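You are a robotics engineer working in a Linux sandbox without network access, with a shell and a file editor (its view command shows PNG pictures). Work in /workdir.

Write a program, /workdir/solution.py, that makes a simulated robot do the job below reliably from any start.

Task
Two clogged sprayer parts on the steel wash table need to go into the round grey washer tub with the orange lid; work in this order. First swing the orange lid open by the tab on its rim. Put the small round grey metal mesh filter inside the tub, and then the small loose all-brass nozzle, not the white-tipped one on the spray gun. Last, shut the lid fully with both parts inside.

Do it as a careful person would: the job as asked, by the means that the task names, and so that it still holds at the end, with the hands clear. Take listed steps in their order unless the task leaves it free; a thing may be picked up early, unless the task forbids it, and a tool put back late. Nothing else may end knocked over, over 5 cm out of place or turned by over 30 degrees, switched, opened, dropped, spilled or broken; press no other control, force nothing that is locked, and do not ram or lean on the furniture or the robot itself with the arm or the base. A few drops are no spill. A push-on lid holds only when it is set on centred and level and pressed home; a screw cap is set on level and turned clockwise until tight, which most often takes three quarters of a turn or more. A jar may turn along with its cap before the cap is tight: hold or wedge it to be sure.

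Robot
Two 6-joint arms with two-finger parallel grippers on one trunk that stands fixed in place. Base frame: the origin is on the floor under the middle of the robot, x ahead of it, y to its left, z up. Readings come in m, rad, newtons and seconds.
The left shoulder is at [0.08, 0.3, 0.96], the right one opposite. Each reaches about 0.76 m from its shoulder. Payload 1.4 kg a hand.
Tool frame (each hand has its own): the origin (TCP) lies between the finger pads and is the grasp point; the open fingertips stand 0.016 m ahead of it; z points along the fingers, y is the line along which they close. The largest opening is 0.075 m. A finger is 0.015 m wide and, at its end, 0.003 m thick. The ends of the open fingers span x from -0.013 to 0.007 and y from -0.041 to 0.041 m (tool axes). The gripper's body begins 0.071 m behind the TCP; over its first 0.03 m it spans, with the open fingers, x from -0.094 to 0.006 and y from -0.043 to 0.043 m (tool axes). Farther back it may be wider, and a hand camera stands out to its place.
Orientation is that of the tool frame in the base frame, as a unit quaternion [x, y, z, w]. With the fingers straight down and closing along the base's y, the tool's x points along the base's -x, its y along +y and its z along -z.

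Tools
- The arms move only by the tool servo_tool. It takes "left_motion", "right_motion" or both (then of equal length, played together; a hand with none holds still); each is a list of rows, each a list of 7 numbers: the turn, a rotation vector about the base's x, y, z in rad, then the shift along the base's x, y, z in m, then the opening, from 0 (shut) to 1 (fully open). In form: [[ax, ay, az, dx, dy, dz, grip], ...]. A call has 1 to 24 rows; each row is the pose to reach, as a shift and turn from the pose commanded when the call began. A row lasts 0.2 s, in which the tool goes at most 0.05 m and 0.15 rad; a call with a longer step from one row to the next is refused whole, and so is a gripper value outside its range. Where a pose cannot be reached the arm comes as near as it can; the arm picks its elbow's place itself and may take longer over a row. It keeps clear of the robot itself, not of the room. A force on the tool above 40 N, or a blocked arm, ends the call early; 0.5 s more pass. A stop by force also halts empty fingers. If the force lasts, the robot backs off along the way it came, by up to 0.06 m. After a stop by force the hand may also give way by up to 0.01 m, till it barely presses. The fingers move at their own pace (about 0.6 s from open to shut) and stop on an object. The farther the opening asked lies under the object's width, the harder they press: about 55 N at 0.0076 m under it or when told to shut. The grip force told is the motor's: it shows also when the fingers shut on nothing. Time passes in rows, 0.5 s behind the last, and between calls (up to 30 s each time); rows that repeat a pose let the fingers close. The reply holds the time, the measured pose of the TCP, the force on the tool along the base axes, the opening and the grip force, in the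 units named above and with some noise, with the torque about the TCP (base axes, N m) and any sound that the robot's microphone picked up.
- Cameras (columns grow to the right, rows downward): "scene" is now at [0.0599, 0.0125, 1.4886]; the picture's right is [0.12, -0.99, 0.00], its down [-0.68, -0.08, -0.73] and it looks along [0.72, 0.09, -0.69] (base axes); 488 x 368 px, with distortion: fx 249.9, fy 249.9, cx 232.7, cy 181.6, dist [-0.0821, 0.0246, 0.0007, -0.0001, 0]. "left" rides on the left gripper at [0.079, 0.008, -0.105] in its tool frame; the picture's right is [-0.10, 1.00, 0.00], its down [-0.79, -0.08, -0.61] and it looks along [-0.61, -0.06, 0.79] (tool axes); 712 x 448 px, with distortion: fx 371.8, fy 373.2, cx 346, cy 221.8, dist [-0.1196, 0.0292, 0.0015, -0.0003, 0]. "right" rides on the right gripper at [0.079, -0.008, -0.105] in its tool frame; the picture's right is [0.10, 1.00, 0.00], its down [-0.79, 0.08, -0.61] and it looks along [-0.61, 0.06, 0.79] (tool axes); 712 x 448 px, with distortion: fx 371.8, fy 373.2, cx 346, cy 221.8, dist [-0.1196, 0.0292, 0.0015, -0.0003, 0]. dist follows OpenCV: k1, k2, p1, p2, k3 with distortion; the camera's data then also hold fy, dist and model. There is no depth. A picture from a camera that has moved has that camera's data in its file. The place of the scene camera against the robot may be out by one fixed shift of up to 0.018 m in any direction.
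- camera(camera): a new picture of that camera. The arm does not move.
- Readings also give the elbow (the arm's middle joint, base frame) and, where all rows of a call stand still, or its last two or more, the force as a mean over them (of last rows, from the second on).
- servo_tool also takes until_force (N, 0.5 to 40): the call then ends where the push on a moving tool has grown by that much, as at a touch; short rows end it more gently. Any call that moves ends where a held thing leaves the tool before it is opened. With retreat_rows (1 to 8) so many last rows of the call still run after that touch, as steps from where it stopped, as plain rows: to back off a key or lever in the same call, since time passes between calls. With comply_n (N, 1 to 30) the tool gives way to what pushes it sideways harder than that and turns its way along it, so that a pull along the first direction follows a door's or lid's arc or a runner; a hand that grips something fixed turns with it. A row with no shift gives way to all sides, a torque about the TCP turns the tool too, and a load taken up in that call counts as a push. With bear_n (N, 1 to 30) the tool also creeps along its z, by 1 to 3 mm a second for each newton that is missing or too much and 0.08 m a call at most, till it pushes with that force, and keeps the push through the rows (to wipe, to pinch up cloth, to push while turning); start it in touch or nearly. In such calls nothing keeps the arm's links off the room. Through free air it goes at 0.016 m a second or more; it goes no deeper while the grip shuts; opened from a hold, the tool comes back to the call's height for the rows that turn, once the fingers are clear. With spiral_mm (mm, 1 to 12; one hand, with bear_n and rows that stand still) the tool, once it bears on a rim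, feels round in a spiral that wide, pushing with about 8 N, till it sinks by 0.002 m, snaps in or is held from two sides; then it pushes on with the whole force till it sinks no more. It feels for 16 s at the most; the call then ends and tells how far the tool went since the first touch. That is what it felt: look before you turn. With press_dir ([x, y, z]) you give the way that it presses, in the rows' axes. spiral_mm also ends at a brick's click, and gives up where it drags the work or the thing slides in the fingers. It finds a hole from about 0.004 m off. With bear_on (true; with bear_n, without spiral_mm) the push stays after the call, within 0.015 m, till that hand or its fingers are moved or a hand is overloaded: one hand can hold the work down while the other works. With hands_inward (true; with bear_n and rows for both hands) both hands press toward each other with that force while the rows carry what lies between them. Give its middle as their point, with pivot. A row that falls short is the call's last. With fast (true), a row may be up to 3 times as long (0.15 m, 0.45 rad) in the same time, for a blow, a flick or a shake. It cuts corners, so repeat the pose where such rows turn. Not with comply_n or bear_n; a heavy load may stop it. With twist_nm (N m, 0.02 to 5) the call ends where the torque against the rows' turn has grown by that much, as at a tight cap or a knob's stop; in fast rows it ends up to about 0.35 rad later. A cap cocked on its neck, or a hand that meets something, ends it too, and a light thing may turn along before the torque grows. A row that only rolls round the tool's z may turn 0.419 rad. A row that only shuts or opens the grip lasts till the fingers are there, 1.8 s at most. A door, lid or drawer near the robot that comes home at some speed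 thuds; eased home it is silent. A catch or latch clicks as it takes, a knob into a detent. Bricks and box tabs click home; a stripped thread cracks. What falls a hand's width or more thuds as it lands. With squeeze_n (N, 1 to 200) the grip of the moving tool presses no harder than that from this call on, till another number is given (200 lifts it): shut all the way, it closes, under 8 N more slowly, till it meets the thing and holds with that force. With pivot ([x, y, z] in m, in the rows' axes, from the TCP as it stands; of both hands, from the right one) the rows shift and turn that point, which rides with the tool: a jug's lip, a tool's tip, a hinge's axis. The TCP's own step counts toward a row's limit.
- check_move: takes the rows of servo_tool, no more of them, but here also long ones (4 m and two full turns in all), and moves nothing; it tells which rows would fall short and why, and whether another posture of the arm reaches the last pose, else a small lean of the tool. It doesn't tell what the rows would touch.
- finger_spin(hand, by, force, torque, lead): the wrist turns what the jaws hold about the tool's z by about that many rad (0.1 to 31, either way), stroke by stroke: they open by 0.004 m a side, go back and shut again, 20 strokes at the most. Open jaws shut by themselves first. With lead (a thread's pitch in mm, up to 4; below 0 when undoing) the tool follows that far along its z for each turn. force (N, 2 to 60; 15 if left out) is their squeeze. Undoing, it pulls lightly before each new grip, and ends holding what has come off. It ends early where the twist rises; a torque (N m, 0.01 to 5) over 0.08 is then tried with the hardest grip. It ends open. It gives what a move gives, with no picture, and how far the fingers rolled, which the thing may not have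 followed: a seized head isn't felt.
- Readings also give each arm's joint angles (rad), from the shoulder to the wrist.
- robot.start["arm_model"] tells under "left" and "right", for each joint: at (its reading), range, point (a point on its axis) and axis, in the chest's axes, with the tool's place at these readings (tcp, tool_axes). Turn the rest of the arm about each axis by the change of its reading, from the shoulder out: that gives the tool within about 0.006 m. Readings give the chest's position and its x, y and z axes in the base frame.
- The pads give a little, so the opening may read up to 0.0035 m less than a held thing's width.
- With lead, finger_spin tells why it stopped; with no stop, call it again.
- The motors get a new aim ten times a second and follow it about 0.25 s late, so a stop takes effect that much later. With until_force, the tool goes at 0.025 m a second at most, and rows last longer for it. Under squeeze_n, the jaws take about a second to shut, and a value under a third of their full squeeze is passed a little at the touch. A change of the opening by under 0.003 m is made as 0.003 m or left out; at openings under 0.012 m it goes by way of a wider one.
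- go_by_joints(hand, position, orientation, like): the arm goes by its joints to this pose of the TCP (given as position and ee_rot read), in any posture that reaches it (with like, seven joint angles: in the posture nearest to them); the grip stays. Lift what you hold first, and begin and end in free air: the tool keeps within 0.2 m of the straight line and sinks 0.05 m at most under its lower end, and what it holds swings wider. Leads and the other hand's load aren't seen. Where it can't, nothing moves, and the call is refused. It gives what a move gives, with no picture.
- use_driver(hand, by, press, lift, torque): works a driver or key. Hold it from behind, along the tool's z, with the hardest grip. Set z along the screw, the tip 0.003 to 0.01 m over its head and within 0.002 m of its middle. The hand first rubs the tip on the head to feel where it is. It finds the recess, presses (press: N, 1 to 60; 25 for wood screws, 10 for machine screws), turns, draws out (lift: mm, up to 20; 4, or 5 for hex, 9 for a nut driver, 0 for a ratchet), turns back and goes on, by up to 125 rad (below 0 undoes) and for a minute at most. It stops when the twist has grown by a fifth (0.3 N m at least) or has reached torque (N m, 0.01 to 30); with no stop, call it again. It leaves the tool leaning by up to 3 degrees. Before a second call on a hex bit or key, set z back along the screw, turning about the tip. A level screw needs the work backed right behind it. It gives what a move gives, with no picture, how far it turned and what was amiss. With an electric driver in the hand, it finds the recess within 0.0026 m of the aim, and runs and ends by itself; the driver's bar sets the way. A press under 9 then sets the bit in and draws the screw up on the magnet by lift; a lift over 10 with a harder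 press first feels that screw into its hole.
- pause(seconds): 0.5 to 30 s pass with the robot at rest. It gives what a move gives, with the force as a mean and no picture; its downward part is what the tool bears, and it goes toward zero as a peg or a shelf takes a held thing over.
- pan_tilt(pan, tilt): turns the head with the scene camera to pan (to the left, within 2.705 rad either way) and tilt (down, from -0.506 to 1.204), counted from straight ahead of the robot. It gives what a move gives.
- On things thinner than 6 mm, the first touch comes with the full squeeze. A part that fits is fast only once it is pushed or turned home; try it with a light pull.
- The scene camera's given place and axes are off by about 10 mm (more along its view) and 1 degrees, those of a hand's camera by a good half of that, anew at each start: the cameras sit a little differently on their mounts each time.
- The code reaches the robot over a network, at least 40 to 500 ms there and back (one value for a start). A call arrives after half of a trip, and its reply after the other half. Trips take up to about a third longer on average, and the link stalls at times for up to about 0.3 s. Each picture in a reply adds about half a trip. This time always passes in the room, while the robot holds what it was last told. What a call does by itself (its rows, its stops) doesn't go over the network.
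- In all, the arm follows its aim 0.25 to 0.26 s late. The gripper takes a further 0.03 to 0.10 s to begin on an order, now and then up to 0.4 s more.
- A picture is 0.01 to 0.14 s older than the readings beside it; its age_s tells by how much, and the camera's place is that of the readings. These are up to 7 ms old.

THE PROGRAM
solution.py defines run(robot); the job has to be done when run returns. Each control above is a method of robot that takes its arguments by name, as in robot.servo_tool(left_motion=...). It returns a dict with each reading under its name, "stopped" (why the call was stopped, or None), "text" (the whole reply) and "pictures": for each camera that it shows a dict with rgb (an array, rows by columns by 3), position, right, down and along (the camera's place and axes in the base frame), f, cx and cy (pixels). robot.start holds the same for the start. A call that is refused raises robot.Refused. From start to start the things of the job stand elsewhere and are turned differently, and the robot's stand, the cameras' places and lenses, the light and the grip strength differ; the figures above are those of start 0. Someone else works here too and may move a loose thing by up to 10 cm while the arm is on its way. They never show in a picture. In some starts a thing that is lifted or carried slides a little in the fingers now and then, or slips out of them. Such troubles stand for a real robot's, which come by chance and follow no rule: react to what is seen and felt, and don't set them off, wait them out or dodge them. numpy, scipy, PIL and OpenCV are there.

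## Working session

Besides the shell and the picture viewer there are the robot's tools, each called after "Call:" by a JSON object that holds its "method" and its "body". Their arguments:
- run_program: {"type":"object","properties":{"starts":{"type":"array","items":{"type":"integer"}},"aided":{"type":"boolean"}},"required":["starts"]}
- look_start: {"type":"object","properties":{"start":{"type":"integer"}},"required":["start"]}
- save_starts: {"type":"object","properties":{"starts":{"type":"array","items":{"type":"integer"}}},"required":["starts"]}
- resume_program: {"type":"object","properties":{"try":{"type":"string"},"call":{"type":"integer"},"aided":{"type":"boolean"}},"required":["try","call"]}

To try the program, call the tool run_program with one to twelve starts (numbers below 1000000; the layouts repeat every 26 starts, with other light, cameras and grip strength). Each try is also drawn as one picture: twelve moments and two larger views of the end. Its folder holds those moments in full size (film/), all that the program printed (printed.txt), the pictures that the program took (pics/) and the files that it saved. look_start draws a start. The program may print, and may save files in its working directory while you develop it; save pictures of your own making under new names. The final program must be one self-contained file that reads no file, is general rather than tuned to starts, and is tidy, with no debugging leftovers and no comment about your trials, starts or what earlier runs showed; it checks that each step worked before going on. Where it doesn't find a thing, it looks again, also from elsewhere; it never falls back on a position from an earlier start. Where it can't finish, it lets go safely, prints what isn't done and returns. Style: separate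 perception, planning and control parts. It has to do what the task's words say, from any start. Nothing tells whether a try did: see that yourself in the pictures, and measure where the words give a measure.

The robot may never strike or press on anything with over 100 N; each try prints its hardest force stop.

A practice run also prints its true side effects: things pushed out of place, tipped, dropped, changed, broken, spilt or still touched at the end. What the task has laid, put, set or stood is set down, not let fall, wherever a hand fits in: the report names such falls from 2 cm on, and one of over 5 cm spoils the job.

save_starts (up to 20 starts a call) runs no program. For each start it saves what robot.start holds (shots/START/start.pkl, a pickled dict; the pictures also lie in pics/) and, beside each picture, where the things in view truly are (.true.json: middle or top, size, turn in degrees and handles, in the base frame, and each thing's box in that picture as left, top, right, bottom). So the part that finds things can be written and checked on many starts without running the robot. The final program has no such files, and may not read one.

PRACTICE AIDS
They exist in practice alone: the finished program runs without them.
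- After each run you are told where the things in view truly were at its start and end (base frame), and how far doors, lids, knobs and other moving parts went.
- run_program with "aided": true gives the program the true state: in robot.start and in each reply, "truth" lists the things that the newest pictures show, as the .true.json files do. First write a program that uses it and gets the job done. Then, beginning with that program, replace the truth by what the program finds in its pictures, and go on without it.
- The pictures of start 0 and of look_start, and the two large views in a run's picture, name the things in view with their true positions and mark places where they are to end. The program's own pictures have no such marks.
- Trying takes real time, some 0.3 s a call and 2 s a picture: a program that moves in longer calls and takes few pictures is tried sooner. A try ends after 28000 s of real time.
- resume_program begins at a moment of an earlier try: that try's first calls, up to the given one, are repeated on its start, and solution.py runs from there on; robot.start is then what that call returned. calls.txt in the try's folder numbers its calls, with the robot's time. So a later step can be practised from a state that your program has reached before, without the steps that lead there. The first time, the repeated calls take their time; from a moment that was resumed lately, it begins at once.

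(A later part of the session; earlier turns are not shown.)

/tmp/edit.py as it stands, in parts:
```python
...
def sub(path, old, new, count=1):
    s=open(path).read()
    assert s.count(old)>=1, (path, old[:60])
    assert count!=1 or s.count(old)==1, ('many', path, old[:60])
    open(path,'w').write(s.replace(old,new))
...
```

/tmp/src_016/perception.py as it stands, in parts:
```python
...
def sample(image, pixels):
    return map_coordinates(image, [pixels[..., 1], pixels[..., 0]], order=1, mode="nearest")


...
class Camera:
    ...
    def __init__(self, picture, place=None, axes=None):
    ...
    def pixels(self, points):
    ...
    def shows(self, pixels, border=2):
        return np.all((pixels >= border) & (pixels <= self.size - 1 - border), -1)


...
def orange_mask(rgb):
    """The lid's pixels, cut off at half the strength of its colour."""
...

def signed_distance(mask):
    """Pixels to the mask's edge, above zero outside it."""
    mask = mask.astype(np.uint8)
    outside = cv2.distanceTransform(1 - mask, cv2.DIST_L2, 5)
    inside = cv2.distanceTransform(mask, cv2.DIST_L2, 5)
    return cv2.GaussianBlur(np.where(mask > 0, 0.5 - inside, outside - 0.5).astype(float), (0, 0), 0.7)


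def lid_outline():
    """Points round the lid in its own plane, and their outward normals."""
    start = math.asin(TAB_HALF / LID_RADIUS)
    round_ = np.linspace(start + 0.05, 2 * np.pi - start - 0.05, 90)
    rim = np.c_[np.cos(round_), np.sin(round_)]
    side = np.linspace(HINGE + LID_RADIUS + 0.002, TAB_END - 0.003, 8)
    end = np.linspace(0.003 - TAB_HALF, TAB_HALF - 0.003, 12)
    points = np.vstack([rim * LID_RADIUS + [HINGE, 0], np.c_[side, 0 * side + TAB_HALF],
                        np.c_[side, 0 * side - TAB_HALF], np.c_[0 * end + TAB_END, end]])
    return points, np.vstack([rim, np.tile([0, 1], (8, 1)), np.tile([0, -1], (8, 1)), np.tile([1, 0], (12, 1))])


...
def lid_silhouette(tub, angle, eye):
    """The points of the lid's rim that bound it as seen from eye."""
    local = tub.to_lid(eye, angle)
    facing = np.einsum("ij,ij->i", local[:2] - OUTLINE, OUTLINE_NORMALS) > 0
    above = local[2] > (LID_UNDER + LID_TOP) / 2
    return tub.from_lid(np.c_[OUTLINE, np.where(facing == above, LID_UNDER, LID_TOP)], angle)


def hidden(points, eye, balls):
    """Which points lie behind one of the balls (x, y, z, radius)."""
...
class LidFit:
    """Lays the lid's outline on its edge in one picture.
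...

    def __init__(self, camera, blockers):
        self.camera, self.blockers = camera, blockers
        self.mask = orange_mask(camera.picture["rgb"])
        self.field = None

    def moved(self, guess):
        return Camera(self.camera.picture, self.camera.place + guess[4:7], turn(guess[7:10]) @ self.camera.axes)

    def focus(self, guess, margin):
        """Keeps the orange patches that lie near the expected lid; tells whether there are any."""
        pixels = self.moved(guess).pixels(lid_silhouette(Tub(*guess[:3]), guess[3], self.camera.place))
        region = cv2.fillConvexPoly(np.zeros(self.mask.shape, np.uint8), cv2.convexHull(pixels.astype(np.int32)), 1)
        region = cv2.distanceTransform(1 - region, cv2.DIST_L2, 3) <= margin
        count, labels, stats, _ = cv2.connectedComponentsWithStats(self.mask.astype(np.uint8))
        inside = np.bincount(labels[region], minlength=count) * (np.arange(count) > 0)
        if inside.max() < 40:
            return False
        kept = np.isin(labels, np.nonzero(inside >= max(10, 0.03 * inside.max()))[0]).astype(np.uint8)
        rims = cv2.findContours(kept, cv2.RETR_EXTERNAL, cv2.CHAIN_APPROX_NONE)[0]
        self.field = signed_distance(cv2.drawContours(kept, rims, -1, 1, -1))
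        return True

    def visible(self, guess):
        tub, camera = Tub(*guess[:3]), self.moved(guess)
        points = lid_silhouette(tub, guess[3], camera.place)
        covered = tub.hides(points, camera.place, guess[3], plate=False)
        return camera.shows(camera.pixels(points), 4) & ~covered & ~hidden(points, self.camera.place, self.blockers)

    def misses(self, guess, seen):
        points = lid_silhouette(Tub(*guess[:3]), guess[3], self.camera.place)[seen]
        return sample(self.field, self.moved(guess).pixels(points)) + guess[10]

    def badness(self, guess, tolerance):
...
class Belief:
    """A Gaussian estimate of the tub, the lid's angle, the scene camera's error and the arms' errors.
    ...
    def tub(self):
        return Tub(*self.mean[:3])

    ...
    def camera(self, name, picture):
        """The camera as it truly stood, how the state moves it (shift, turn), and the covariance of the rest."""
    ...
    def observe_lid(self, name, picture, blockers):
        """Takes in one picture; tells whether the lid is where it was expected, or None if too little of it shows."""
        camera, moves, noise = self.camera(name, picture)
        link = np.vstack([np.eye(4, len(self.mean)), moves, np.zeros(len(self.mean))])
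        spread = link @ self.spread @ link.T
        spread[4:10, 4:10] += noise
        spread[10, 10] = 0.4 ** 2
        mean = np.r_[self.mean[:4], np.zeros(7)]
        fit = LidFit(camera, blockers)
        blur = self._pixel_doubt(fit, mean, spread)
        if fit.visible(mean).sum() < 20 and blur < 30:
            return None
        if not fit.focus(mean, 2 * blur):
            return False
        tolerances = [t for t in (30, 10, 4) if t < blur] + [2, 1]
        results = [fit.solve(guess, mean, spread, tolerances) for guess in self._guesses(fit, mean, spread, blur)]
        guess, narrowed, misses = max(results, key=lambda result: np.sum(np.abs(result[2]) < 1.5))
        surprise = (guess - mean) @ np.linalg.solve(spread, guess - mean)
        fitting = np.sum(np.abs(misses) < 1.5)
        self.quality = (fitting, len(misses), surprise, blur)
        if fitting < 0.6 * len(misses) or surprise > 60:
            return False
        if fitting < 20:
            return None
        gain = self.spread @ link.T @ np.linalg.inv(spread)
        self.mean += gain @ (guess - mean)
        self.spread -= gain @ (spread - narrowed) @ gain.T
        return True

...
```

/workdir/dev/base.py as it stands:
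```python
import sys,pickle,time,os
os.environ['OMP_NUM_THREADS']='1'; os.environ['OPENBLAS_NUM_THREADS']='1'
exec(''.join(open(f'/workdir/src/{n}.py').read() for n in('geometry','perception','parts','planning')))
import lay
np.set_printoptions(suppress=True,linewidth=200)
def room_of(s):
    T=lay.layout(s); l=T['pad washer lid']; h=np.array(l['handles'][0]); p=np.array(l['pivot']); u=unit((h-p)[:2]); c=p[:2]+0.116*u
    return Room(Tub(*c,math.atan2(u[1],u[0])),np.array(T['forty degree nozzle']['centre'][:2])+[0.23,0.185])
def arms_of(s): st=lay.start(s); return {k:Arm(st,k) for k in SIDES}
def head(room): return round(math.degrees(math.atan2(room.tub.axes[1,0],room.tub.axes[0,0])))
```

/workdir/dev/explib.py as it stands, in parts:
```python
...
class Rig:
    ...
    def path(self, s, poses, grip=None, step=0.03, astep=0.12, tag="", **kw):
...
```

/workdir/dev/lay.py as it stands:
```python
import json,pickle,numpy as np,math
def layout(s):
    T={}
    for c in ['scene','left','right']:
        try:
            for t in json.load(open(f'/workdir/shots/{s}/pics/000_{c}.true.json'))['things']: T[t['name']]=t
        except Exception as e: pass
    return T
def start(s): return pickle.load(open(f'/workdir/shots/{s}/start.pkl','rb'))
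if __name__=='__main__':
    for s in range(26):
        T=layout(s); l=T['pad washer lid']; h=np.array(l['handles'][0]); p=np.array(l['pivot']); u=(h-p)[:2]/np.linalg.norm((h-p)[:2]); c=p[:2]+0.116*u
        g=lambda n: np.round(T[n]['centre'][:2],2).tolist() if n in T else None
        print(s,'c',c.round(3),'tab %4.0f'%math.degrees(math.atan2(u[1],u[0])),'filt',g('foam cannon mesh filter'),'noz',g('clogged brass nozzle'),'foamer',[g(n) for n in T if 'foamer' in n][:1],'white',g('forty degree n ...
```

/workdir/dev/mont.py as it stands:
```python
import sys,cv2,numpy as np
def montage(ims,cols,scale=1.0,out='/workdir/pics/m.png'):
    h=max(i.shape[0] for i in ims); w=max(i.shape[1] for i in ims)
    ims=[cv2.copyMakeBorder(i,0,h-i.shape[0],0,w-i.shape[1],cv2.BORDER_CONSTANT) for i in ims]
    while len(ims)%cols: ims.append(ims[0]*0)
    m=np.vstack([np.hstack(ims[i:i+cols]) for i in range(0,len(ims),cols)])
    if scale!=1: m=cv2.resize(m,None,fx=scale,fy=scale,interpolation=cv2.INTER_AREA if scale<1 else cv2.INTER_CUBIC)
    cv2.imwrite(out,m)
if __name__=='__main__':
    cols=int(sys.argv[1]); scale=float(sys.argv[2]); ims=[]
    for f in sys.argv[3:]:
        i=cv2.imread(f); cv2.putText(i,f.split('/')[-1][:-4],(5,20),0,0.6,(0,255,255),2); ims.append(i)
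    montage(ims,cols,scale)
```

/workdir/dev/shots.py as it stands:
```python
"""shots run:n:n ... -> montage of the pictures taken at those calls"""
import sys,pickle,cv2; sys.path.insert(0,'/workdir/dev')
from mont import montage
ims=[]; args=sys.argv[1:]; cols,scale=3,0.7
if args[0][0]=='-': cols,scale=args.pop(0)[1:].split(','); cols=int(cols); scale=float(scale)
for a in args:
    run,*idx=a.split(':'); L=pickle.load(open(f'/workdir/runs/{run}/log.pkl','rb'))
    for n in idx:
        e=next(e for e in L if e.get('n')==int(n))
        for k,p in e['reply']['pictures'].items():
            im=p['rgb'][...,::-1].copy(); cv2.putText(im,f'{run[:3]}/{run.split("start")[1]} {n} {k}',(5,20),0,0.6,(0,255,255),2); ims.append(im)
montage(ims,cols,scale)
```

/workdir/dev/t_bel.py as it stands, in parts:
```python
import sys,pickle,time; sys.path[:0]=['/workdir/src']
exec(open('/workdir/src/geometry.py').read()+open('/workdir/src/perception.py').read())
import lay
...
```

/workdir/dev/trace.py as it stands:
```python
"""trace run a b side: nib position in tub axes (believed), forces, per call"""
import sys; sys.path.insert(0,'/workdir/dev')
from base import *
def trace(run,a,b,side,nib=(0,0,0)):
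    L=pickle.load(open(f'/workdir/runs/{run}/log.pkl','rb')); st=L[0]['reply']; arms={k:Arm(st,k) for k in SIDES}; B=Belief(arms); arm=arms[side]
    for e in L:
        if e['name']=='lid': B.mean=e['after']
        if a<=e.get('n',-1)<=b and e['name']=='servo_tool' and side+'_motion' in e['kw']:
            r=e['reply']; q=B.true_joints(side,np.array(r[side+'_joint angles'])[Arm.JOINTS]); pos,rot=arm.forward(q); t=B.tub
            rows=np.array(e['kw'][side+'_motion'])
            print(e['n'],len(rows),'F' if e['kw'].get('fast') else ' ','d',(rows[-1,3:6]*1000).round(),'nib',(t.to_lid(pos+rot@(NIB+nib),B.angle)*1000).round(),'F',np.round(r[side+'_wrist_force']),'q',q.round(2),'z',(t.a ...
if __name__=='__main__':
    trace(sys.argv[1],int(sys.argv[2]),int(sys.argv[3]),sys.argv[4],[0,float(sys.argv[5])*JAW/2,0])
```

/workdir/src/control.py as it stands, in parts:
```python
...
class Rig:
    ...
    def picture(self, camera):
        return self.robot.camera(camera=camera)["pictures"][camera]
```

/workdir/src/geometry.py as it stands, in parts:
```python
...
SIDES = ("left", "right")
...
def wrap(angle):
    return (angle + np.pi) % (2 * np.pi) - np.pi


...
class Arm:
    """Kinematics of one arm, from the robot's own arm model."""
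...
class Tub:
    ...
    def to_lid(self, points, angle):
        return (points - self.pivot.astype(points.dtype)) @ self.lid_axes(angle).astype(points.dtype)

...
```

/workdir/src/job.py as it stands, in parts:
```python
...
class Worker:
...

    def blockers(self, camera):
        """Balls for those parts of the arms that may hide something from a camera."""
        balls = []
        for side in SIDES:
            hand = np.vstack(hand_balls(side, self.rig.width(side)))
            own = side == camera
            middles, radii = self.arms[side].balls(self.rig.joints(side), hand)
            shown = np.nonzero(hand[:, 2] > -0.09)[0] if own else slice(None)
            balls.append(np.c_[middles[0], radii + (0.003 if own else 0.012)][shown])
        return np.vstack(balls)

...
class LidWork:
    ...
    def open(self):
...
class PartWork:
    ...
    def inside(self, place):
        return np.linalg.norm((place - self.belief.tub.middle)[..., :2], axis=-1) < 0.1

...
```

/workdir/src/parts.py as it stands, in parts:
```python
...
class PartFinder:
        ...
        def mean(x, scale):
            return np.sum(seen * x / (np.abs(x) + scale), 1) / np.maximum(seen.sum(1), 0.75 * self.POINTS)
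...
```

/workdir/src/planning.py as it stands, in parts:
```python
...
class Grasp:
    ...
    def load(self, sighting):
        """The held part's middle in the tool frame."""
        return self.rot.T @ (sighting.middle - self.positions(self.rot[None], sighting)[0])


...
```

```bash
cd /workdir && python3 dev/trace.py 018_start19 18 48 left 0 | cut -c1-200; echo; python3 dev/trace.py 018_start19 190 210 left 0 | cut -c1-200; python3 dev/shots.py -2,0.9 018_start19:20:193:194:209
```

```text
19 14   d [ -11. -372. -178.] nib [-31.   0.   3.] F [-0.  2.  4.] q [ 0.84  0.2   2.19 -0.18  2.28  0.45] z [ 0.89 -0.   -0.45] y [ 0.  1. -0.] 
21 1   d [ 4. -3.  5.] nib [-34.   3.  -2.] F [-3.  5.  2.] q [ 0.84  0.2   2.2  -0.18  2.28  0.46] z [ 0.89  0.   -0.46] y [0.   1.   0.01] 
22 1   d [ 3. -2.  2.] nib [-30.  -1.   0.] F [-4.  5.  1.] q [ 0.84  0.21  2.18 -0.18  2.29  0.46] z [ 0.89  0.   -0.45] y [-0.  1.  0.] 
23 2   d [18. -0. -9.] nib [-14.  -1.  -7.] F [-4.  2.  2.] q [ 0.81  0.27  2.15 -0.23  2.27  0.43] z [ 0.89  0.01 -0.45] y [-0.01  1.    0.  ] 
24 1   d [ 1.  1. -2.] nib [-10.   0.  -7.] F [-2.  0.  0.] q [ 0.8   0.27  2.15 -0.24  2.25  0.43] z [ 0.89 -0.   -0.45] y [-0.    1.   -0.01] 
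25 1   d [-1. -0. -1.] nib [-10.  -1.  -8.] F [ 1. -2.  1.] q [ 0.8   0.28  2.14 -0.23  2.25  0.43] z [ 0.89 -0.   -0.45] y [-0.  1. -0.] 
26 1   d [-2.  1. -1.] nib [-10.  -1.  -8.] F [ 1. -1.  1.] q [ 0.8   0.28  2.15 -0.23  2.26  0.43] z [ 0.89  0.   -0.45] y [-0.  1. -0.] 
27 2   d [18. -0. -9.] nib [  3.   1. -20.] F [-4.  2.  1.] q [ 0.77  0.33  2.12 -0.27  2.23  0.41] z [ 0.89  0.   -0.46] y [-0.  1.  0.] 
28 1   d [ 2. -0.  1.] nib [  6.  -1. -18.] F [-2.  2. -1.] q [ 0.77  0.34  2.11 -0.27  2.23  0.41] z [ 0.89  0.   -0.45] y [-0.  1. -0.] 
29 1   d [0. 0. 0.] nib [  6.   2. -18.] F [-4.  3.  0.] q [ 0.77  0.34  2.11 -0.26  2.24  0.4 ] z [ 0.89  0.01 -0.46] y [-0.01  1.    0.01] 
30 4   d [ 2. 16.  0.] nib [ 10.  13. -19.] F [-3. -4.  1.] q [ 0.71  0.3   2.2  -0.38  2.1   0.3 ] z [ 0.89 -0.08 -0.45] y [ 0.09  1.   -0.  ] 
31 4   d [ 2. 17.  1.] nib [ 12.  31. -19.] F [ 6. -7.  0.] q [ 0.61  0.24  2.29 -0.47  1.9   0.18] z [ 0.87 -0.2  -0.45] y [ 0.22  0.97 -0.  ] 
32 4   d [ 3. 13.  1.] nib [ 15.  44. -20.] F [ 1. -3. -0.] q [ 0.52  0.22  2.34 -0.51  1.72  0.07] z [ 0.84 -0.3  -0.45] y [ 0.34  0.94 -0.  ] 
33 4   d [ 6. 12.  1.] nib [ 19.  57. -20.] F [-1. -2. -3.] q [ 0.43  0.21  2.35 -0.51  1.53 -0.03] z [ 0.8  -0.4  -0.45] y [0.45 0.89 0.  ] 
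34 4   d [ 8. 11.  1.] nib [ 23.  70. -20.] F [-4. -0. -1.] q [ 0.33  0.21  2.33 -0.47  1.33 -0.13] z [ 0.74 -0.5  -0.46] y [0.56 0.83 0.01] 
35 4   d [11.  9.  1.] nib [ 32.  81. -21.] F [-4.  1. -2.] q [ 0.25  0.25  2.26 -0.4   1.15 -0.25] z [ 0.67 -0.58 -0.47] y [0.66 0.75 0.01] 
36 4   d [12.  7.  2.] nib [ 43.  89. -21.] F [-3. -1. -3.] q [ 0.18  0.31  2.15 -0.29  0.98 -0.37] z [ 0.58 -0.66 -0.47] y [0.75 0.66 0.  ] 
37 4   d [12.  7.  1.] nib [ 55.  94. -21.] F [-8.  1. -1.] q [ 0.12  0.38  2.03 -0.17  0.84 -0.5 ] z [ 0.5  -0.73 -0.46] y [0.82 0.57 0.  ] 
38 4   d [13.  7.  2.] nib [ 67. 101. -21.] F [-6. -0. -3.] q [ 0.08  0.47  1.88  0.    0.71 -0.65] z [ 0.41 -0.79 -0.46] y [0.89 0.46 0.  ] 
39 4   d [14.  5.  2.] nib [ 80. 106. -21.] F [-5.  0. -3.] q [ 0.04  0.58  1.67  0.25  0.61 -0.85] z [ 0.31 -0.83 -0.46] y [0.94 0.35 0.01] 
40 4   d [14.  3.  2.] nib [ 94. 110. -21.] F [-6. -2. -4.] q [ 0.02  0.73  1.39  0.58  0.53 -1.08] z [ 0.21 -0.87 -0.46] y [0.97 0.23 0.01] 
41 3   d [13.  1.  2.] nib [109. 112. -22.] F [-13.  -2.  -6.] q [ 0.01  0.94  0.99  1.    0.49 -1.35] z [ 0.1  -0.88 -0.46] y [0.99 0.1  0.01] 
42 1   d [-2. -1.  2.] nib [109. 111. -21.] F [ 6.  1. -4.] q [ 0.01  0.95  0.97  1.02  0.48 -1.36] z [ 0.1  -0.88 -0.46] y [0.99 0.1  0.01] 
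43 1   d [-3. -1.  2.] nib [109. 111. -21.] F [12.  4. -2.] q [ 0.01  0.95  0.97  1.01  0.48 -1.35] z [ 0.1  -0.88 -0.46] y [0.99 0.1  0.01] 
44 1   d [-3. -1.  2.] nib [109. 111. -20.] F [14.  4. -3.] q [ 0.01  0.95  0.97  1.02  0.48 -1.36] z [ 0.1  -0.89 -0.45] y [0.99 0.1  0.02] 
45 4   d [ 15.  27. -37.] nib [110. 115. -23.] F [5. 2. 2.] q [ 0.01  0.95  0.97  1.01  0.49 -1.36] z [ 0.1  -0.88 -0.46] y [0.99 0.11 0.01] 
46 1   d [0. 0. 0.] nib [110. 114. -23.] F [0. 0. 0.] q [ 0.01  0.95  0.98  1.01  0.49 -1.36] z [ 0.1  -0.88 -0.46] y [0.99 0.11 0.01] 
47 3   d [-4. 39. 14.] nib [109. 153.  -3.] F [-14.  -4.  -1.] q [-0.07  0.99  0.82  1.25  0.47 -1.52] z [ 0.11 -0.88 -0.45] y [0.99 0.11 0.04] 

191 1   d [0. 0. 0.] nib [-252. -108.  165.] F [3. 0. 2.] q [-0.25 -0.19  1.78  0.66  1.61  0.  ] z [-0.11  0.77 -0.63] y [-0.99 -0.13  0.02] 
192 15   d [ 146. -190. -189.] nib [-31.  -1.  -7.] F [-12.  -4.  -1.] q [-0.08  0.88  1.03  1.04  0.49 -1.39] z [ 0.88  0.03 -0.47] y [-0.02  1.    0.02] 
195 1   d [ 1.  0. -0.] nib [-31.  -0.  -8.] F [-7. -2. -1.] q [-0.08  0.89  1.01  1.06  0.49 -1.4 ] z [ 0.88  0.03 -0.47] y [-0.02  1.    0.03] 
196 1   d [-0. -1.  6.] nib [-30.  -1.  -0.] F [-12.  -3.  -1.] q [-0.08  0.91  0.96  1.11  0.48 -1.41] z [ 0.89  0.02 -0.46] y [-0.01  1.    0.02] 
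197 2   d [  3. -18.  -9.] nib [-13.   1. -13.] F [10.  3.  0.] q [-0.05  0.91  1.02  1.    0.48 -1.34] z [ 0.89  0.02 -0.45] y [-0.01  1.    0.01] 
198 1   d [-1. -1.  3.] nib [-12.  -4. -14.] F [-8. -2. -2.] q [-0.05  0.91  1.02  1.01  0.48 -1.34] z [ 0.89  0.01 -0.45] y [-0.01  1.   -0.01] 
199 1   d [3. 1. 4.] nib [-11.   2.  -4.] F [-9. -2. -1.] q [-0.05  0.91  0.98  1.03  0.48 -1.34] z [ 0.89  0.02 -0.45] y [-0.01  1.    0.01] 
200 1   d [-1.  1. -4.] nib [-12.   1.  -3.] F [-1. -1.  0.] q [-0.05  0.91  0.98  1.04  0.48 -1.35] z [ 0.89  0.01 -0.45] y [-0.01  1.    0.01] 
201 2   d [  4. -18.  -9.] nib [-3.  3. -6.] F [5. 6. 4.] q [-0.04  0.9   1.01  0.96  0.48 -1.27] z [ 0.9   0.02 -0.45] y [-0.03  1.    0.  ] 
202 1   d [ -2.  -7. -10.] nib [-3.  3. -7.] F [-7.  6.  4.] q [-0.04  0.9   1.02  0.96  0.48 -1.27] z [ 0.9   0.02 -0.44] y [-0.03  1.   -0.  ] 
203 1   d [-2. -7. -8.] nib [-2.  3. -8.] F [-9.  7.  7.] q [-0.03  0.91  1.01  0.97  0.48 -1.28] z [ 0.89  0.02 -0.45] y [-0.02  1.    0.  ] 
204 1   d [-2. -6. -8.] nib [-1.  3. -9.] F [-6. 10.  8.] q [-0.03  0.91  1.01  0.96  0.48 -1.28] z [ 0.9   0.02 -0.44] y [-0.02  1.    0.  ] 
205 1   d [0. 0. 0.] nib [ 18.  -3. -11.] F [-2.  5.  8.] q [ 0.    0.92  1.02  0.94  0.46 -1.29] z [ 0.91 -0.02 -0.42] y [0.02 1.   0.01] 
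206 1   d [ -1. -13.   7.] nib [ 20.  -3. -10.] F [-6.  8.  7.] q [ 0.    0.91  1.04  0.91  0.44 -1.28] z [ 0.91 -0.01 -0.41] y [0.03 1.   0.02] 
207 1   d [0. 0. 0.] nib [ 34.   5. -16.] F [-5.  1.  2.] q [ 0.03  0.91  1.06  0.81  0.47 -1.29] z [ 0.91 -0.   -0.42] y [0.05 0.99 0.11] 
208 2   d [ 5. 22. 11.] nib [ 28.   7. -19.] F [ 8. -2.  1.] q [ 0.02  0.94  1.    0.91  0.46 -1.46] z [ 0.9  -0.03 -0.43] y [0.11 0.98 0.18] 
210 5   d [ 4. 17. -2.] nib [-24. -14. -25.] F [-5. -1.  0.] q [-0.03  1.01  0.88  1.12  0.45 -1.67] z [ 0.9   0.02 -0.43] y [0.08 0.98 0.2 ] 
```

View /workdir/pics/m.png

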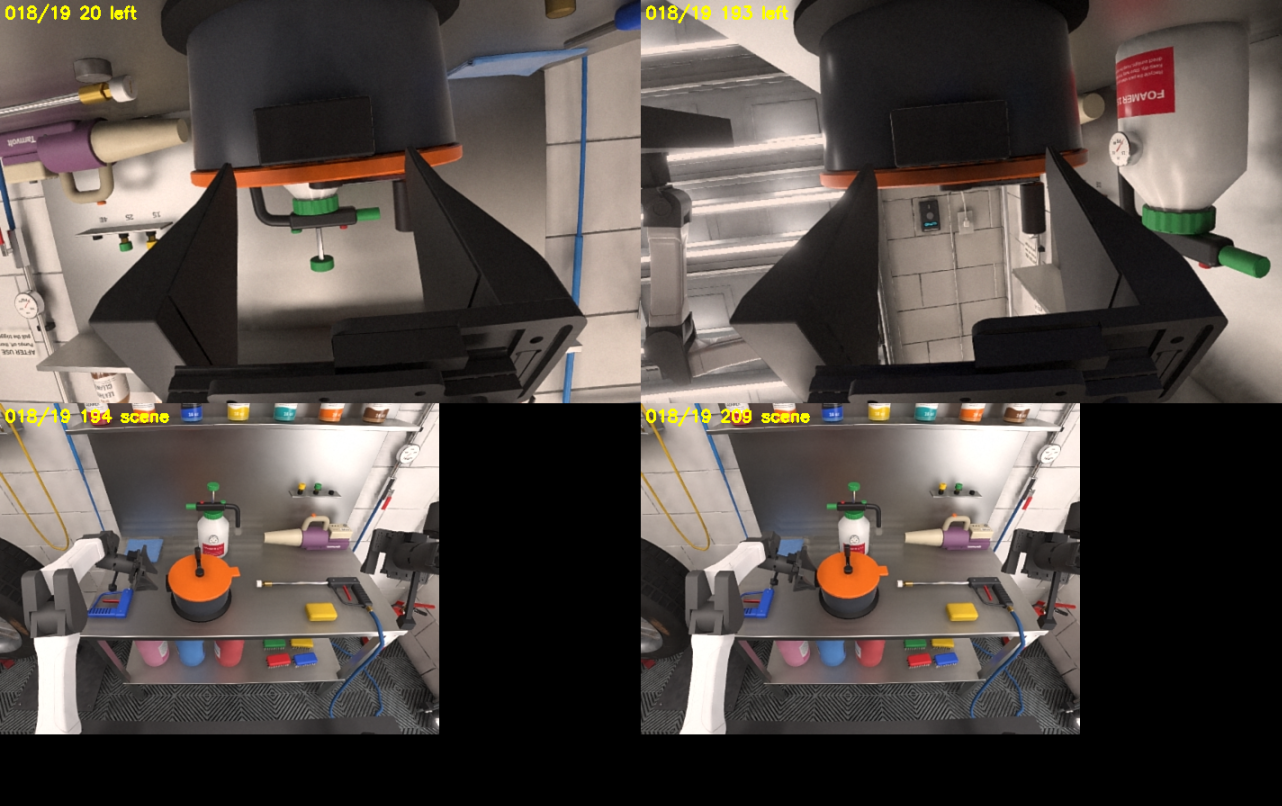

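```bash
cd /workdir && cat dev/replay.py dev/base.py dev/mont.py; ls runs | tr '\n' ' '; for r in runs/01[5-8]*; do echo $r $(grep -cE "lid (left|right) True" $r/notes.txt) $(grep -cE "lid (left|right) False" $r/notes.txt) $(grep -cE "lid (left|right) None" $r/notes.txt); done; du -sh runs
```

```text
"""replay(run, upto, hook): runs a solution against a run's logged replies; returns namespace + worker at call upto."""
import os,sys,pickle
os.environ['OMP_NUM_THREADS']='1'; os.environ['OPENBLAS_NUM_THREADS']='1'
import numpy as np
np.set_printoptions(suppress=True,linewidth=200,precision=4)
class Stop(BaseException): pass
class Fake:
    class Refused(Exception): pass
    def __init__(s,run,upto):
        L=pickle.load(open(f'/workdir/runs/{run}/log.pkl','rb')); s.L=L
        st=[e for e in L if e['name']=='start']
        s.start=st[0]['reply'] if st else pickle.load(open('/workdir/shots/%s/start.pkl'%run.split('start')[1],'rb'))
        s.calls=[e for e in L if 'n' in e]; s.k=0; s.upto=upto
    def __getattr__(s,name):
        def call(**kw):
            if s.k>=min(s.upto,len(s.calls)): raise Stop()
            e=s.calls[s.k]; s.k+=1
            if e['name']!=name: print('diverged at',s.k,name,e['name']); raise Stop()
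            return e['reply']
        return call
def load(run,current=False):
    ns={}
    if current: text=''.join(open(f'/workdir/src/{n}.py').read() for n in('geometry','perception','parts','planning','control','job'))
    else: text=open(f'/workdir/runs/{run}/solution.py').read().split('import pickle, time, traceback')[0]
    exec(compile(text,'sol','exec'),ns); return ns
def replay(run,upto,ns):
    box={}
    W=ns['Worker']; old=W.__init__
    def init(self,robot): box['w']=self; old(self,robot)
    W.__init__=init
    f=Fake(run,upto)
    try: ns['run'](f)
    except Stop: pass
    W.__init__=old
    return box['w'],f
import sys,pickle,time,os
os.environ['OMP_NUM_THREADS']='1'; os.environ['OPENBLAS_NUM_THREADS']='1'
exec(''.join(open(f'/workdir/src/{n}.py').read() for n in('geometry','perception','parts','planning')))
import lay
np.set_printoptions(suppress=True,linewidth=200)
def room_of(s):
    T=lay.layout(s); l=T['pad washer lid']; h=np.array(l['handles'][0]); p=np.array(l['pivot']); u=unit((h-p)[:2]); c=p[:2]+0.116*u
    return Room(Tub(*c,math.atan2(u[1],u[0])),np.array(T['forty degree nozzle']['centre'][:2])+[0.23,0.185])
def arms_of(s): st=lay.start(s); return {k:Arm(st,k) for k in SIDES}
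def head(room): return round(math.degrees(math.atan2(room.tub.axes[1,0],room.tub.axes[0,0])))
import sys,cv2,numpy as np
def montage(ims,cols,scale=1.0,out='/workdir/pics/m.png'):
    h=max(i.shape[0] for i in ims); w=max(i.shape[1] for i in ims)
    ims=[cv2.copyMakeBorder(i,0,h-i.shape[0],0,w-i.shape[1],cv2.BORDER_CONSTANT) for i in ims]
    while len(ims)%cols: ims.append(ims[0]*0)
    m=np.vstack([np.hstack(ims[i:i+cols]) for i in range(0,len(ims),cols)])
    if scale!=1: m=cv2.resize(m,None,fx=scale,fy=scale,interpolation=cv2.INTER_AREA if scale<1 else cv2.INTER_CUBIC)
    cv2.imwrite(out,m)
if __name__=='__main__':
    cols=int(sys.argv[1]); scale=float(sys.argv[2]); ims=[]
    for f in sys.argv[3:]:
        i=cv2.imread(f); cv2.putText(i,f.split('/')[-1][:-4],(5,20),0,0.6,(0,255,255),2); ims.append(i)
    montage(ims,cols,scale)
002_start1 004_start0 005_start0 006_start0 007_start0 007_start26 007_start52 008_start0 009_start0 010_start0 011_start19 011_start25 011_start3 011_start7 012_start1 012_start3 012_start6 013_start3 013_start6 014_start0 014_start10 014_start4 014_start7 015_start17 015_start4 015_start8 016_start1 016_start11 016_start12 016_start13 016_start2 016_start5 016_start8 016_start9 017_start1 017_start14 017_start15 017_start16 017_start8 017_start9 018_start18 018_start19 018_start20 018_start21 018_start22 018_start7 runs/015_start17 11 2 2
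runs/015_start4 14 3 1
runs/015_start8 9 3 0
runs/016_start1 8 3 0
runs/016_start11 14 5 2
runs/016_start12 16 7 1
runs/016_start13 9 4 2
runs/016_start2 18 4 1
runs/016_start5 11 3 1
runs/016_start8 8 3 0
runs/016_start9 10 4 1
runs/017_start1 12 3 2
runs/017_start14 13 7 2
runs/017_start15 12 3 2
runs/017_start16 11 2 2
runs/017_start8 20 3 1
runs/017_start9 10 4 1
runs/018_start18 10 4 1
runs/018_start19 12 4 1
runs/018_start20 11 4 1
runs/018_start21 10 3 2
runs/018_start22 10 3 2
runs/018_start7 9 4 2
2.4G	runs
```

```bash
cd /workdir && cat > dev/lidset.py <<'EOF'
"""collects the lid observations of the logs into one light pickle per run"""
import sys,glob,os; sys.path.insert(0,'/workdir/dev')
from base import *
def entries(run):
    f=f'/workdir/runs/{run}/lids.pkl'
    if os.path.exists(f): return pickle.load(open(f,'rb'))
    L=pickle.load(open(f'/workdir/runs/{run}/log.pkl','rb')); st={k:v for k,v in L[0]['reply'].items() if k!='pictures'}
    out=[];n=0;last=None
    for e in L:
        if 'n' in e: n=e['n']; last=e['reply']
        if e['name']=='lid':
            t=last.get('truth'); t=t['things'] if isinstance(t,dict) else t
            out.append(dict(e,n=n,fresh=any(x['name']=='pad washer lid' for x in t or []),reading={k:v for k,v in last.items() if k not in('pictures','truth','text')}))
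    pickle.dump((st,out),open(f,'wb')); return st,out
RUNS=[os.path.basename(r) for r in sorted(glob.glob('/workdir/runs/0*')) if int(os.path.basename(r)[:3])>=15 and os.path.exists(r+'/log.pkl')]
def belief_of(st,e):
    B=Belief({k:Arm(st,k) for k in SIDES}); n=len(e['before'][0])
    B.mean[:n]=e['before'][0]; B.spread[:n,:n]=e['before'][1]; B.mounts=e['before'][2]; return B
EOF
cat > dev/t_fail.py <<'EOF'
import sys; sys.path.insert(0,'/workdir/dev')
from lidset import *
from mont import montage
ims=[]
for run in RUNS[int(sys.argv[1]):int(sys.argv[2])]:
    st,E=entries(run)
    for e in E:
        if e['cam']!='scene' and e['ok'] is False:
            B=belief_of(st,e); cam=B.camera(e['cam'],e['picture'])[0]
            im=e['picture']['rgb'][...,::-1].copy()
            fit=LidFit(cam,e['blockers']); g=np.r_[B.mean[:4],np.zeros(7)]
            seen=fit.visible(g); px=cam.pixels(lid_silhouette(B.tub,B.angle,cam.place))
            for p,s in zip(px,seen): cv2.circle(im,tuple(int(v) for v in np.clip(p,-999,9999)),3,(0,255,0) if s else (255,0,255),-1)
            cv2.putText(im,f"{run[1:3]}/{run.split('start')[1]} {e['n']}",(5,30),0,1,(0,255,255),2); ims.append(im)
montage(ims[:20],4,0.5)
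EOF
python3 dev/t_fail.py 17 23
```

```text
(no output)
```

View /workdir/pics/m.png

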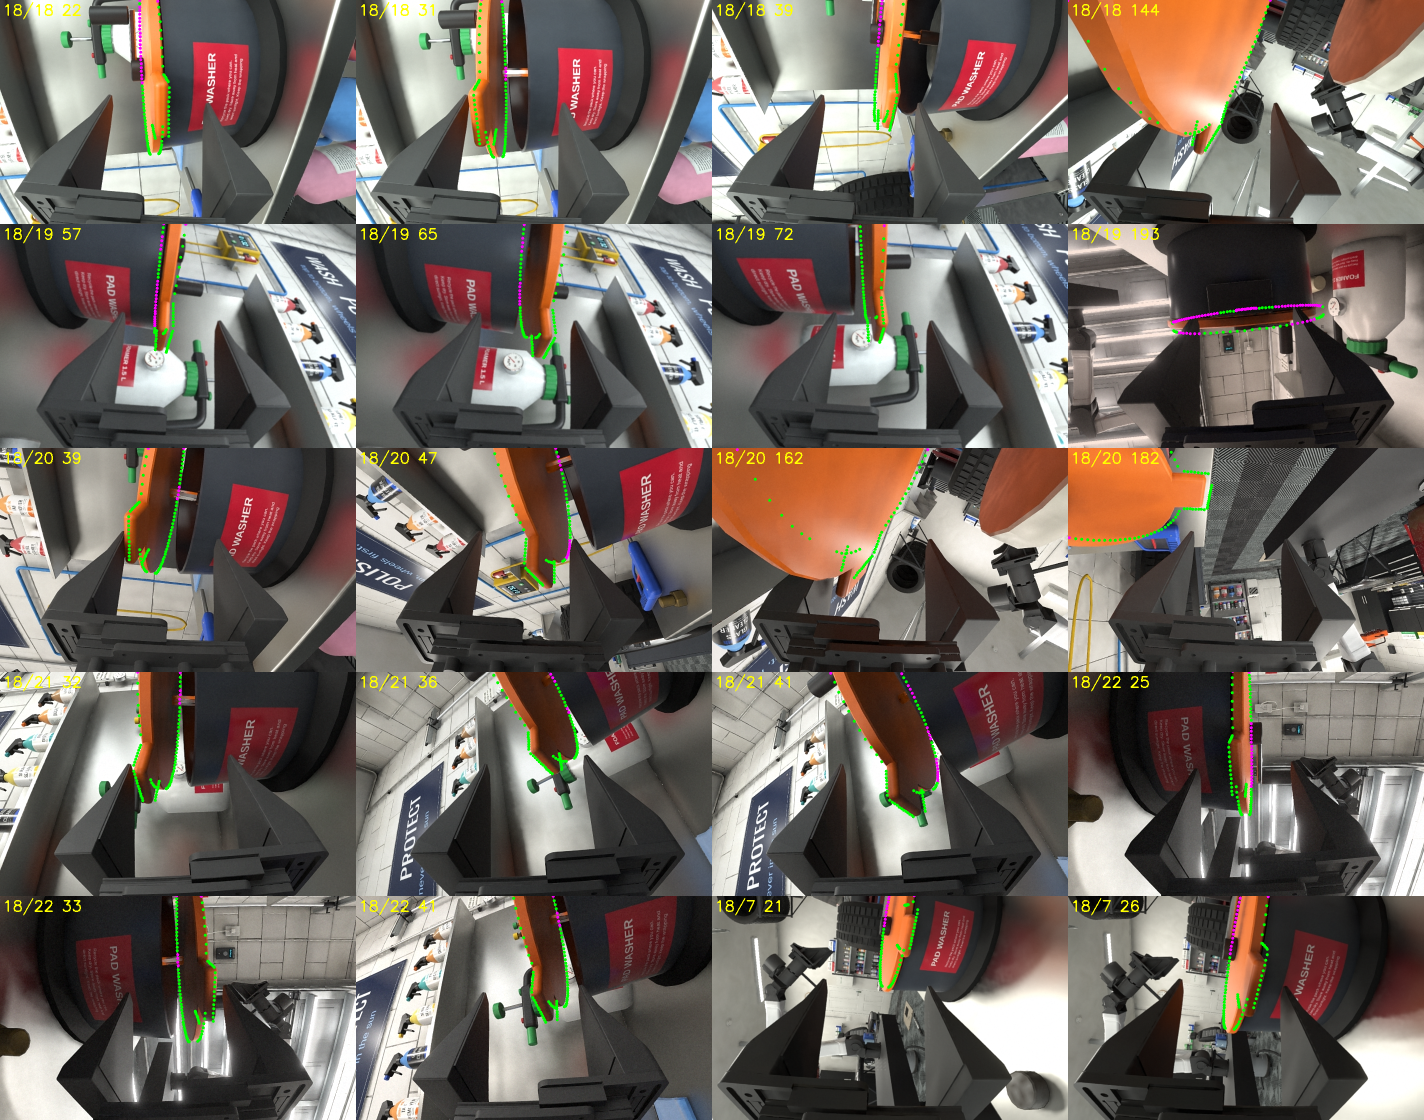

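```bash
cd /workdir && sed -i 's/^            fit=LidFit(cam,e\[.blockers.\]); g=/            m=orange_mask(e["picture"]["rgb"]); im[m]=(255,200,0) if len(sys.argv)>3 else im[m]\n&/' dev/t_fail.py && python3 dev/t_fail.py 17 23 m
```

```text
(no output)
```

View /workdir/pics/m.png

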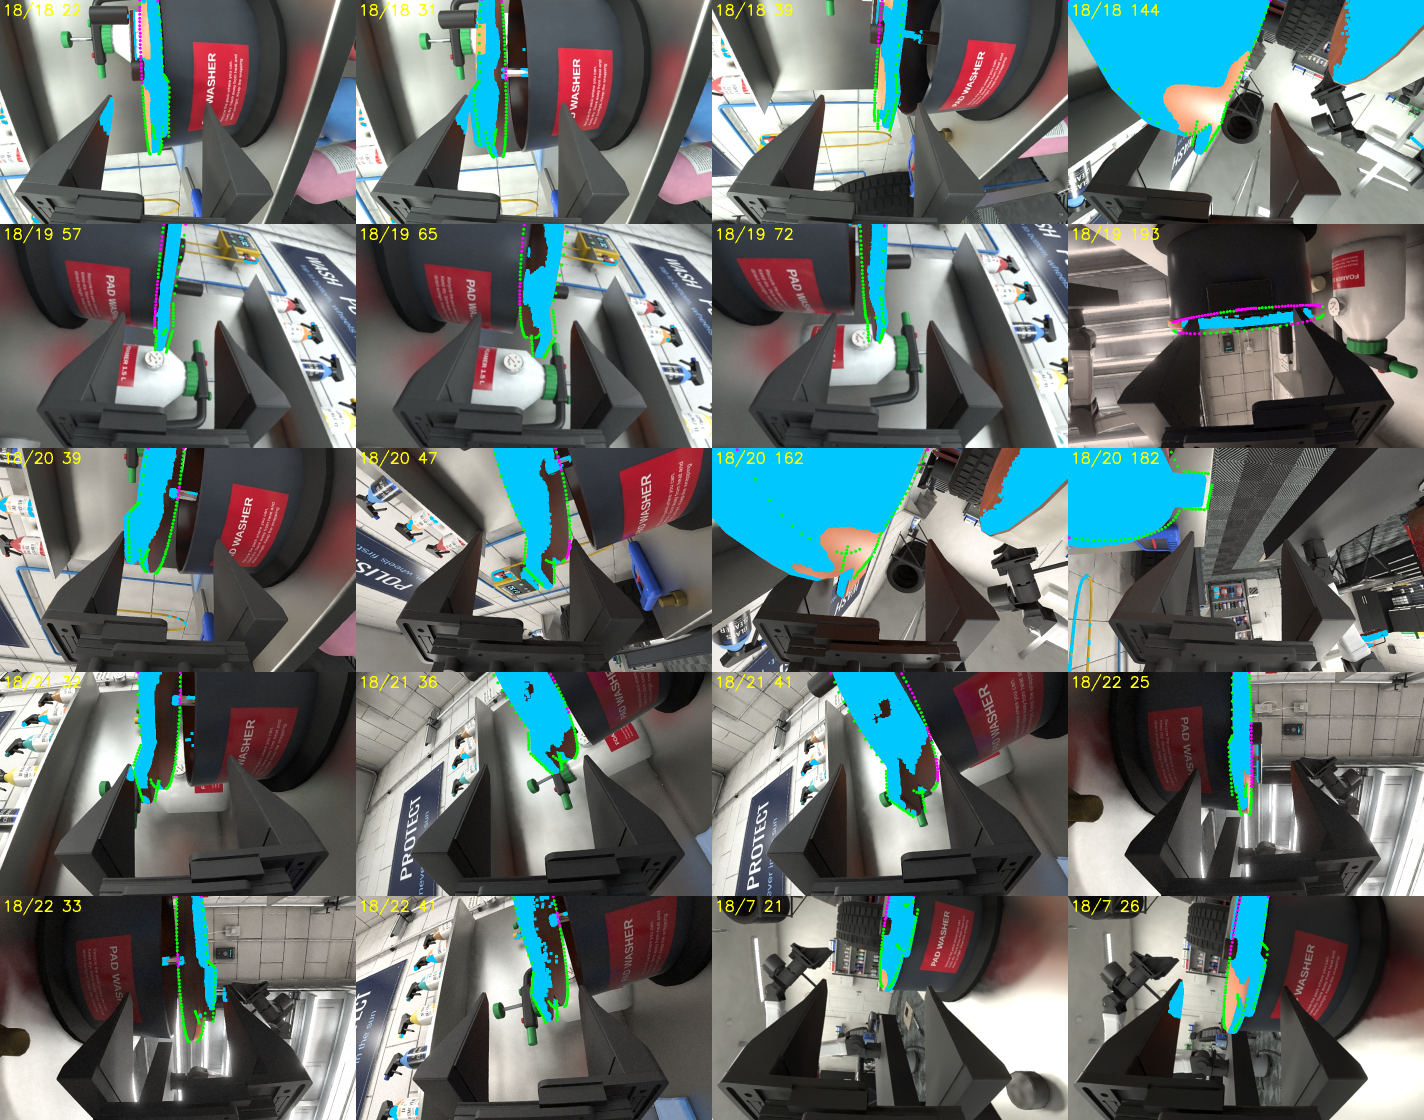

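```bash
cd /workdir && cat > dev/t_one.py <<'EOF'
import sys; sys.path.insert(0,'/workdir/dev')
from lidset import *
from mont import montage
ims=[]
for a in sys.argv[1:]:
    run,*ns=a.split(':'); st,E=entries(run)
    for e in E:
        if str(e['n']) in ns:
            B=belief_of(st,e); im=e['picture']['rgb'][...,::-1].copy()
            for mean,col in ((e['before'][0],(0,255,0)),(e['after'],(255,255,0))):
                B.mean[:len(mean)]=mean; cam=B.camera(e['cam'],e['picture'])[0]
                px=cam.pixels(lid_silhouette(B.tub,B.angle,cam.place))
                for p in px: cv2.circle(im,tuple(int(v) for v in np.clip(p,-999,9999)),1,col,-1)
                print(e['n'],'eye in lid',(B.tub.to_lid(cam.place,B.angle)*1000).round())
            cv2.putText(im,f"{run[1:3]}/{run.split('start')[1]} {e['n']}",(5,30),0,1,(0,255,255),2); ims.append(im)
montage(ims,2,1)
EOF
python3 dev/t_one.py 018_start19:20:193
```

```text
20 eye in lid [-176.    4.  -12.]
20 eye in lid [-181.    8.  -13.]
193 eye in lid [-177.    0.  -20.]
193 eye in lid [-177.    0.  -20.]
```

View /workdir/pics/m.png

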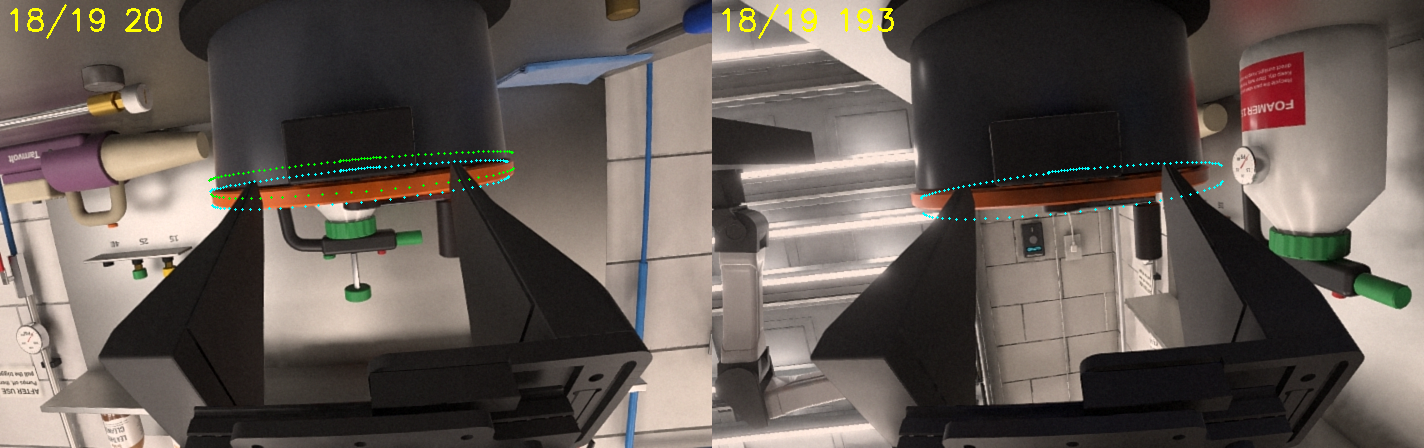

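```bash
cd /workdir && rm -rf /tmp/src_018 && cp -r src /tmp/src_018 && cat dev/edit.py && cat > dev/t_lid.py <<'EOF'
"""re-fits every logged lid view with the present code"""
import sys; sys.path.insert(0,'/workdir/dev')
from lidset import *
from multiprocessing import Pool
def work(run):
    st,E=entries(run); out=[]
    for e in E:
        B=belief_of(st,e); B.quality=(0,1,0,0)
        t=time.process_time(); ok=B.observe_lid(e['cam'],e['picture'],e['blockers'])
        d=B.mean[:4]-e['true']; d[2]=wrap(d[2])
        out.append(dict(run=run,n=e['n'],cam=e['cam'],old=e['ok'],ok=ok,q=B.quality,err=d,fresh=e['fresh'],after=B.mean.copy(),t=time.process_time()-t))
    return out
if __name__=='__main__':
    with Pool(2) as p: R=sum(p.map(work,RUNS,1),[])
    pickle.dump(R,open('/tmp/lidfit.pkl','wb'))
    for kind in('hand','scene'):
        S=[r for r in R if (r['cam']=='scene')==(kind=='scene')]
        print(kind,len(S),{(o,n):sum(r['old'] is o and r['ok'] is n for r in S) for o in(True,False,None) for n in(True,False,None) if any(r['old'] is o and r['ok'] is n for r in S)})
        A=[r for r in S if r['ok'] and r['fresh']]; E=np.array([r['err'] for r in A])
        print('  share %.3f surprise med %.1f p95 %.1f'%(np.mean([r['q'][0]/r['q'][1] for r in A]),*np.percentile([r['q'][2] for r in A],[50,95])),'rms',(np.sqrt((E**2).mean(0))*[1000,1000,57.3,57.3]).round(2),'max',(np.abs(E).max(0)*[1000,1000,57.3,57.3]).round(1),'t %.2f'%np.mean([r['t'] for r in S]))
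EOF
time python3 dev/t_lid.py
```

```text
import re
def sub(path, old, new, count=1):
    s=open(path).read()
    assert s.count(old)>=1, (path, old[:60])
    assert count!=1 or s.count(old)==1, ('many', path, old[:60])
    open(path,'w').write(s.replace(old,new))
def between(path, a, b, new):
    s=open(path).read(); i=s.index(a); j=s.index(b,i); open(path,'w').write(s[:i]+new+s[j:])
hand 383 {(True, True): 268, (False, False): 85, (None, None): 30}
  share 0.842 surprise med 2.8 p95 9.5 rms [7.14 4.48 0.81 0.51] max [17.4 14.2  3.4  2.9] t 0.11
scene 267 {(True, True): 267}
  share 0.976 surprise med 0.4 p95 2.8 rms [7.61 4.59 0.82 0.46] max [19.  18.7  2.5  1.2] t 0.12
real	0m42.942s
user	1m18.419s
sys	0m2.517s
```

```bash
cd /workdir && cat > /tmp/e.py <<'EOF'
import sys; sys.path.insert(0,'/workdir/dev')
from edit import *
P='/workdir/src/perception.py'
sub(P,'''def signed_distance(mask):''','''def warm_mask(rgb):
    """The pixels that may belong to the lid where it lies in deep shade or in glare."""
    r, g, b = np.moveaxis(cv2.GaussianBlur(rgb.astype(np.float32), (0, 0), 1.0), -1, 0)
    return (r - b > 0.3 * r + 3) & (r - g > 0.17 * r) & (g - b > 0.04 * r)


def signed_distance(mask):''')
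sub(P,'''    """Pixels to the mask's edge, above zero outside it."""
    mask = mask.astype(np.uint8)
''','''    """Pixels to the outer edge of the mask's patches, above zero outside them."""
    mask = mask.astype(np.uint8)
    cv2.drawContours(mask, cv2.findContours(mask, cv2.RETR_EXTERNAL, cv2.CHAIN_APPROX_NONE)[0], -1, 1, -1)
''')
sub(P,'''        self.mask = orange_mask(camera.picture["rgb"])
        self.field = None
''','''        self.mask = orange_mask(camera.picture["rgb"])
        self.fields = []
''')
sub(P,'''        kept = np.isin(labels, np.nonzero(inside >= max(10, 0.03 * inside.max()))[0]).astype(np.uint8)
        rims = cv2.findContours(kept, cv2.RETR_EXTERNAL, cv2.CHAIN_APPROX_NONE)[0]
        self.field = signed_distance(cv2.drawContours(kept, rims, -1, 1, -1))
        return True
''','''        kept = np.isin(labels, np.nonzero(inside >= max(10, 0.03 * inside.max()))[0])
        self.fields = [signed_distance(kept)]
        if self.near:
            warm = cv2.morphologyEx((warm_mask(self.camera.picture["rgb"]) & (self.fields[0] > 2)).astype(np.uint8), cv2.MORPH_OPEN, np.ones((3, 3), np.uint8))
            warm = (cv2.dilate(warm, np.ones((5, 5), np.uint8)) > 0) & warm_mask(self.camera.picture["rgb"])
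            labels = cv2.connectedComponents((kept | warm).astype(np.uint8))[1]
            self.fields.append(signed_distance(np.isin(labels, np.unique(labels[kept]))))
        return True
''')
sub(P,'''        return sample(self.field, self.moved(guess).pixels(points)) + guess[10]
''','''        misses = np.array([sample(field, self.moved(guess).pixels(points)) for field in self.fields]) + guess[10]
        return np.take_along_axis(misses, np.abs(misses).argmin(0)[None], 0)[0]
''')
sub(P,'''    def __init__(self, camera, blockers):
        self.camera, self.blockers = camera, blockers
''','''    def __init__(self, camera, blockers, near):
        self.camera, self.blockers, self.near = camera, blockers, near
''')
sub(P,'fit = LidFit(camera, blockers)','fit = LidFit(camera, blockers, name != "scene")')
sub(P,'''        return camera.shows(camera.pixels(points), 4) & ~covered & ~hidden(points, self.camera.place, self.blockers)
''','''        pixels = camera.pixels(points)
        for face in (slice(RIM), slice(RIM, None)):
            hull = cv2.convexHull(pixels[face].astype(np.float32))
            covered |= [cv2.pointPolygonTest(hull, pixel, True) > 1.5 for pixel in pixels.tolist()]
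        return camera.shows(pixels, 4) & ~covered & ~hidden(points, self.camera.place, self.blockers)
''')
sub(P,'round_ = np.linspace(start + 0.05, 2 * np.pi - start - 0.05, 90)','round_ = np.linspace(start + 0.05, 2 * np.pi - start - 0.05, RIM)')
sub(P,'def lid_outline():','RIM = 90     # so many of the outline\'s points lie on the round rim, the others on the tab\n\n\ndef lid_outline():')
EOF
python3 /tmp/e.py && time python3 dev/t_lid.py
```

```text
hand 383 {(True, True): 263, (True, False): 3, (True, None): 2, (False, True): 51, (False, False): 34, (None, None): 30}
  share 0.858 surprise med 3.2 p95 8.6 rms [6.98 4.39 0.86 0.5 ] max [17.2 13.8  3.4  2.9] t 0.17
scene 267 {(True, True): 267}
  share 0.984 surprise med 0.4 p95 2.8 rms [7.59 4.59 0.82 0.46] max [19.  18.7  2.5  1.2] t 0.13
real	0m54.400s
user	1m40.255s
sys	0m2.936s
```

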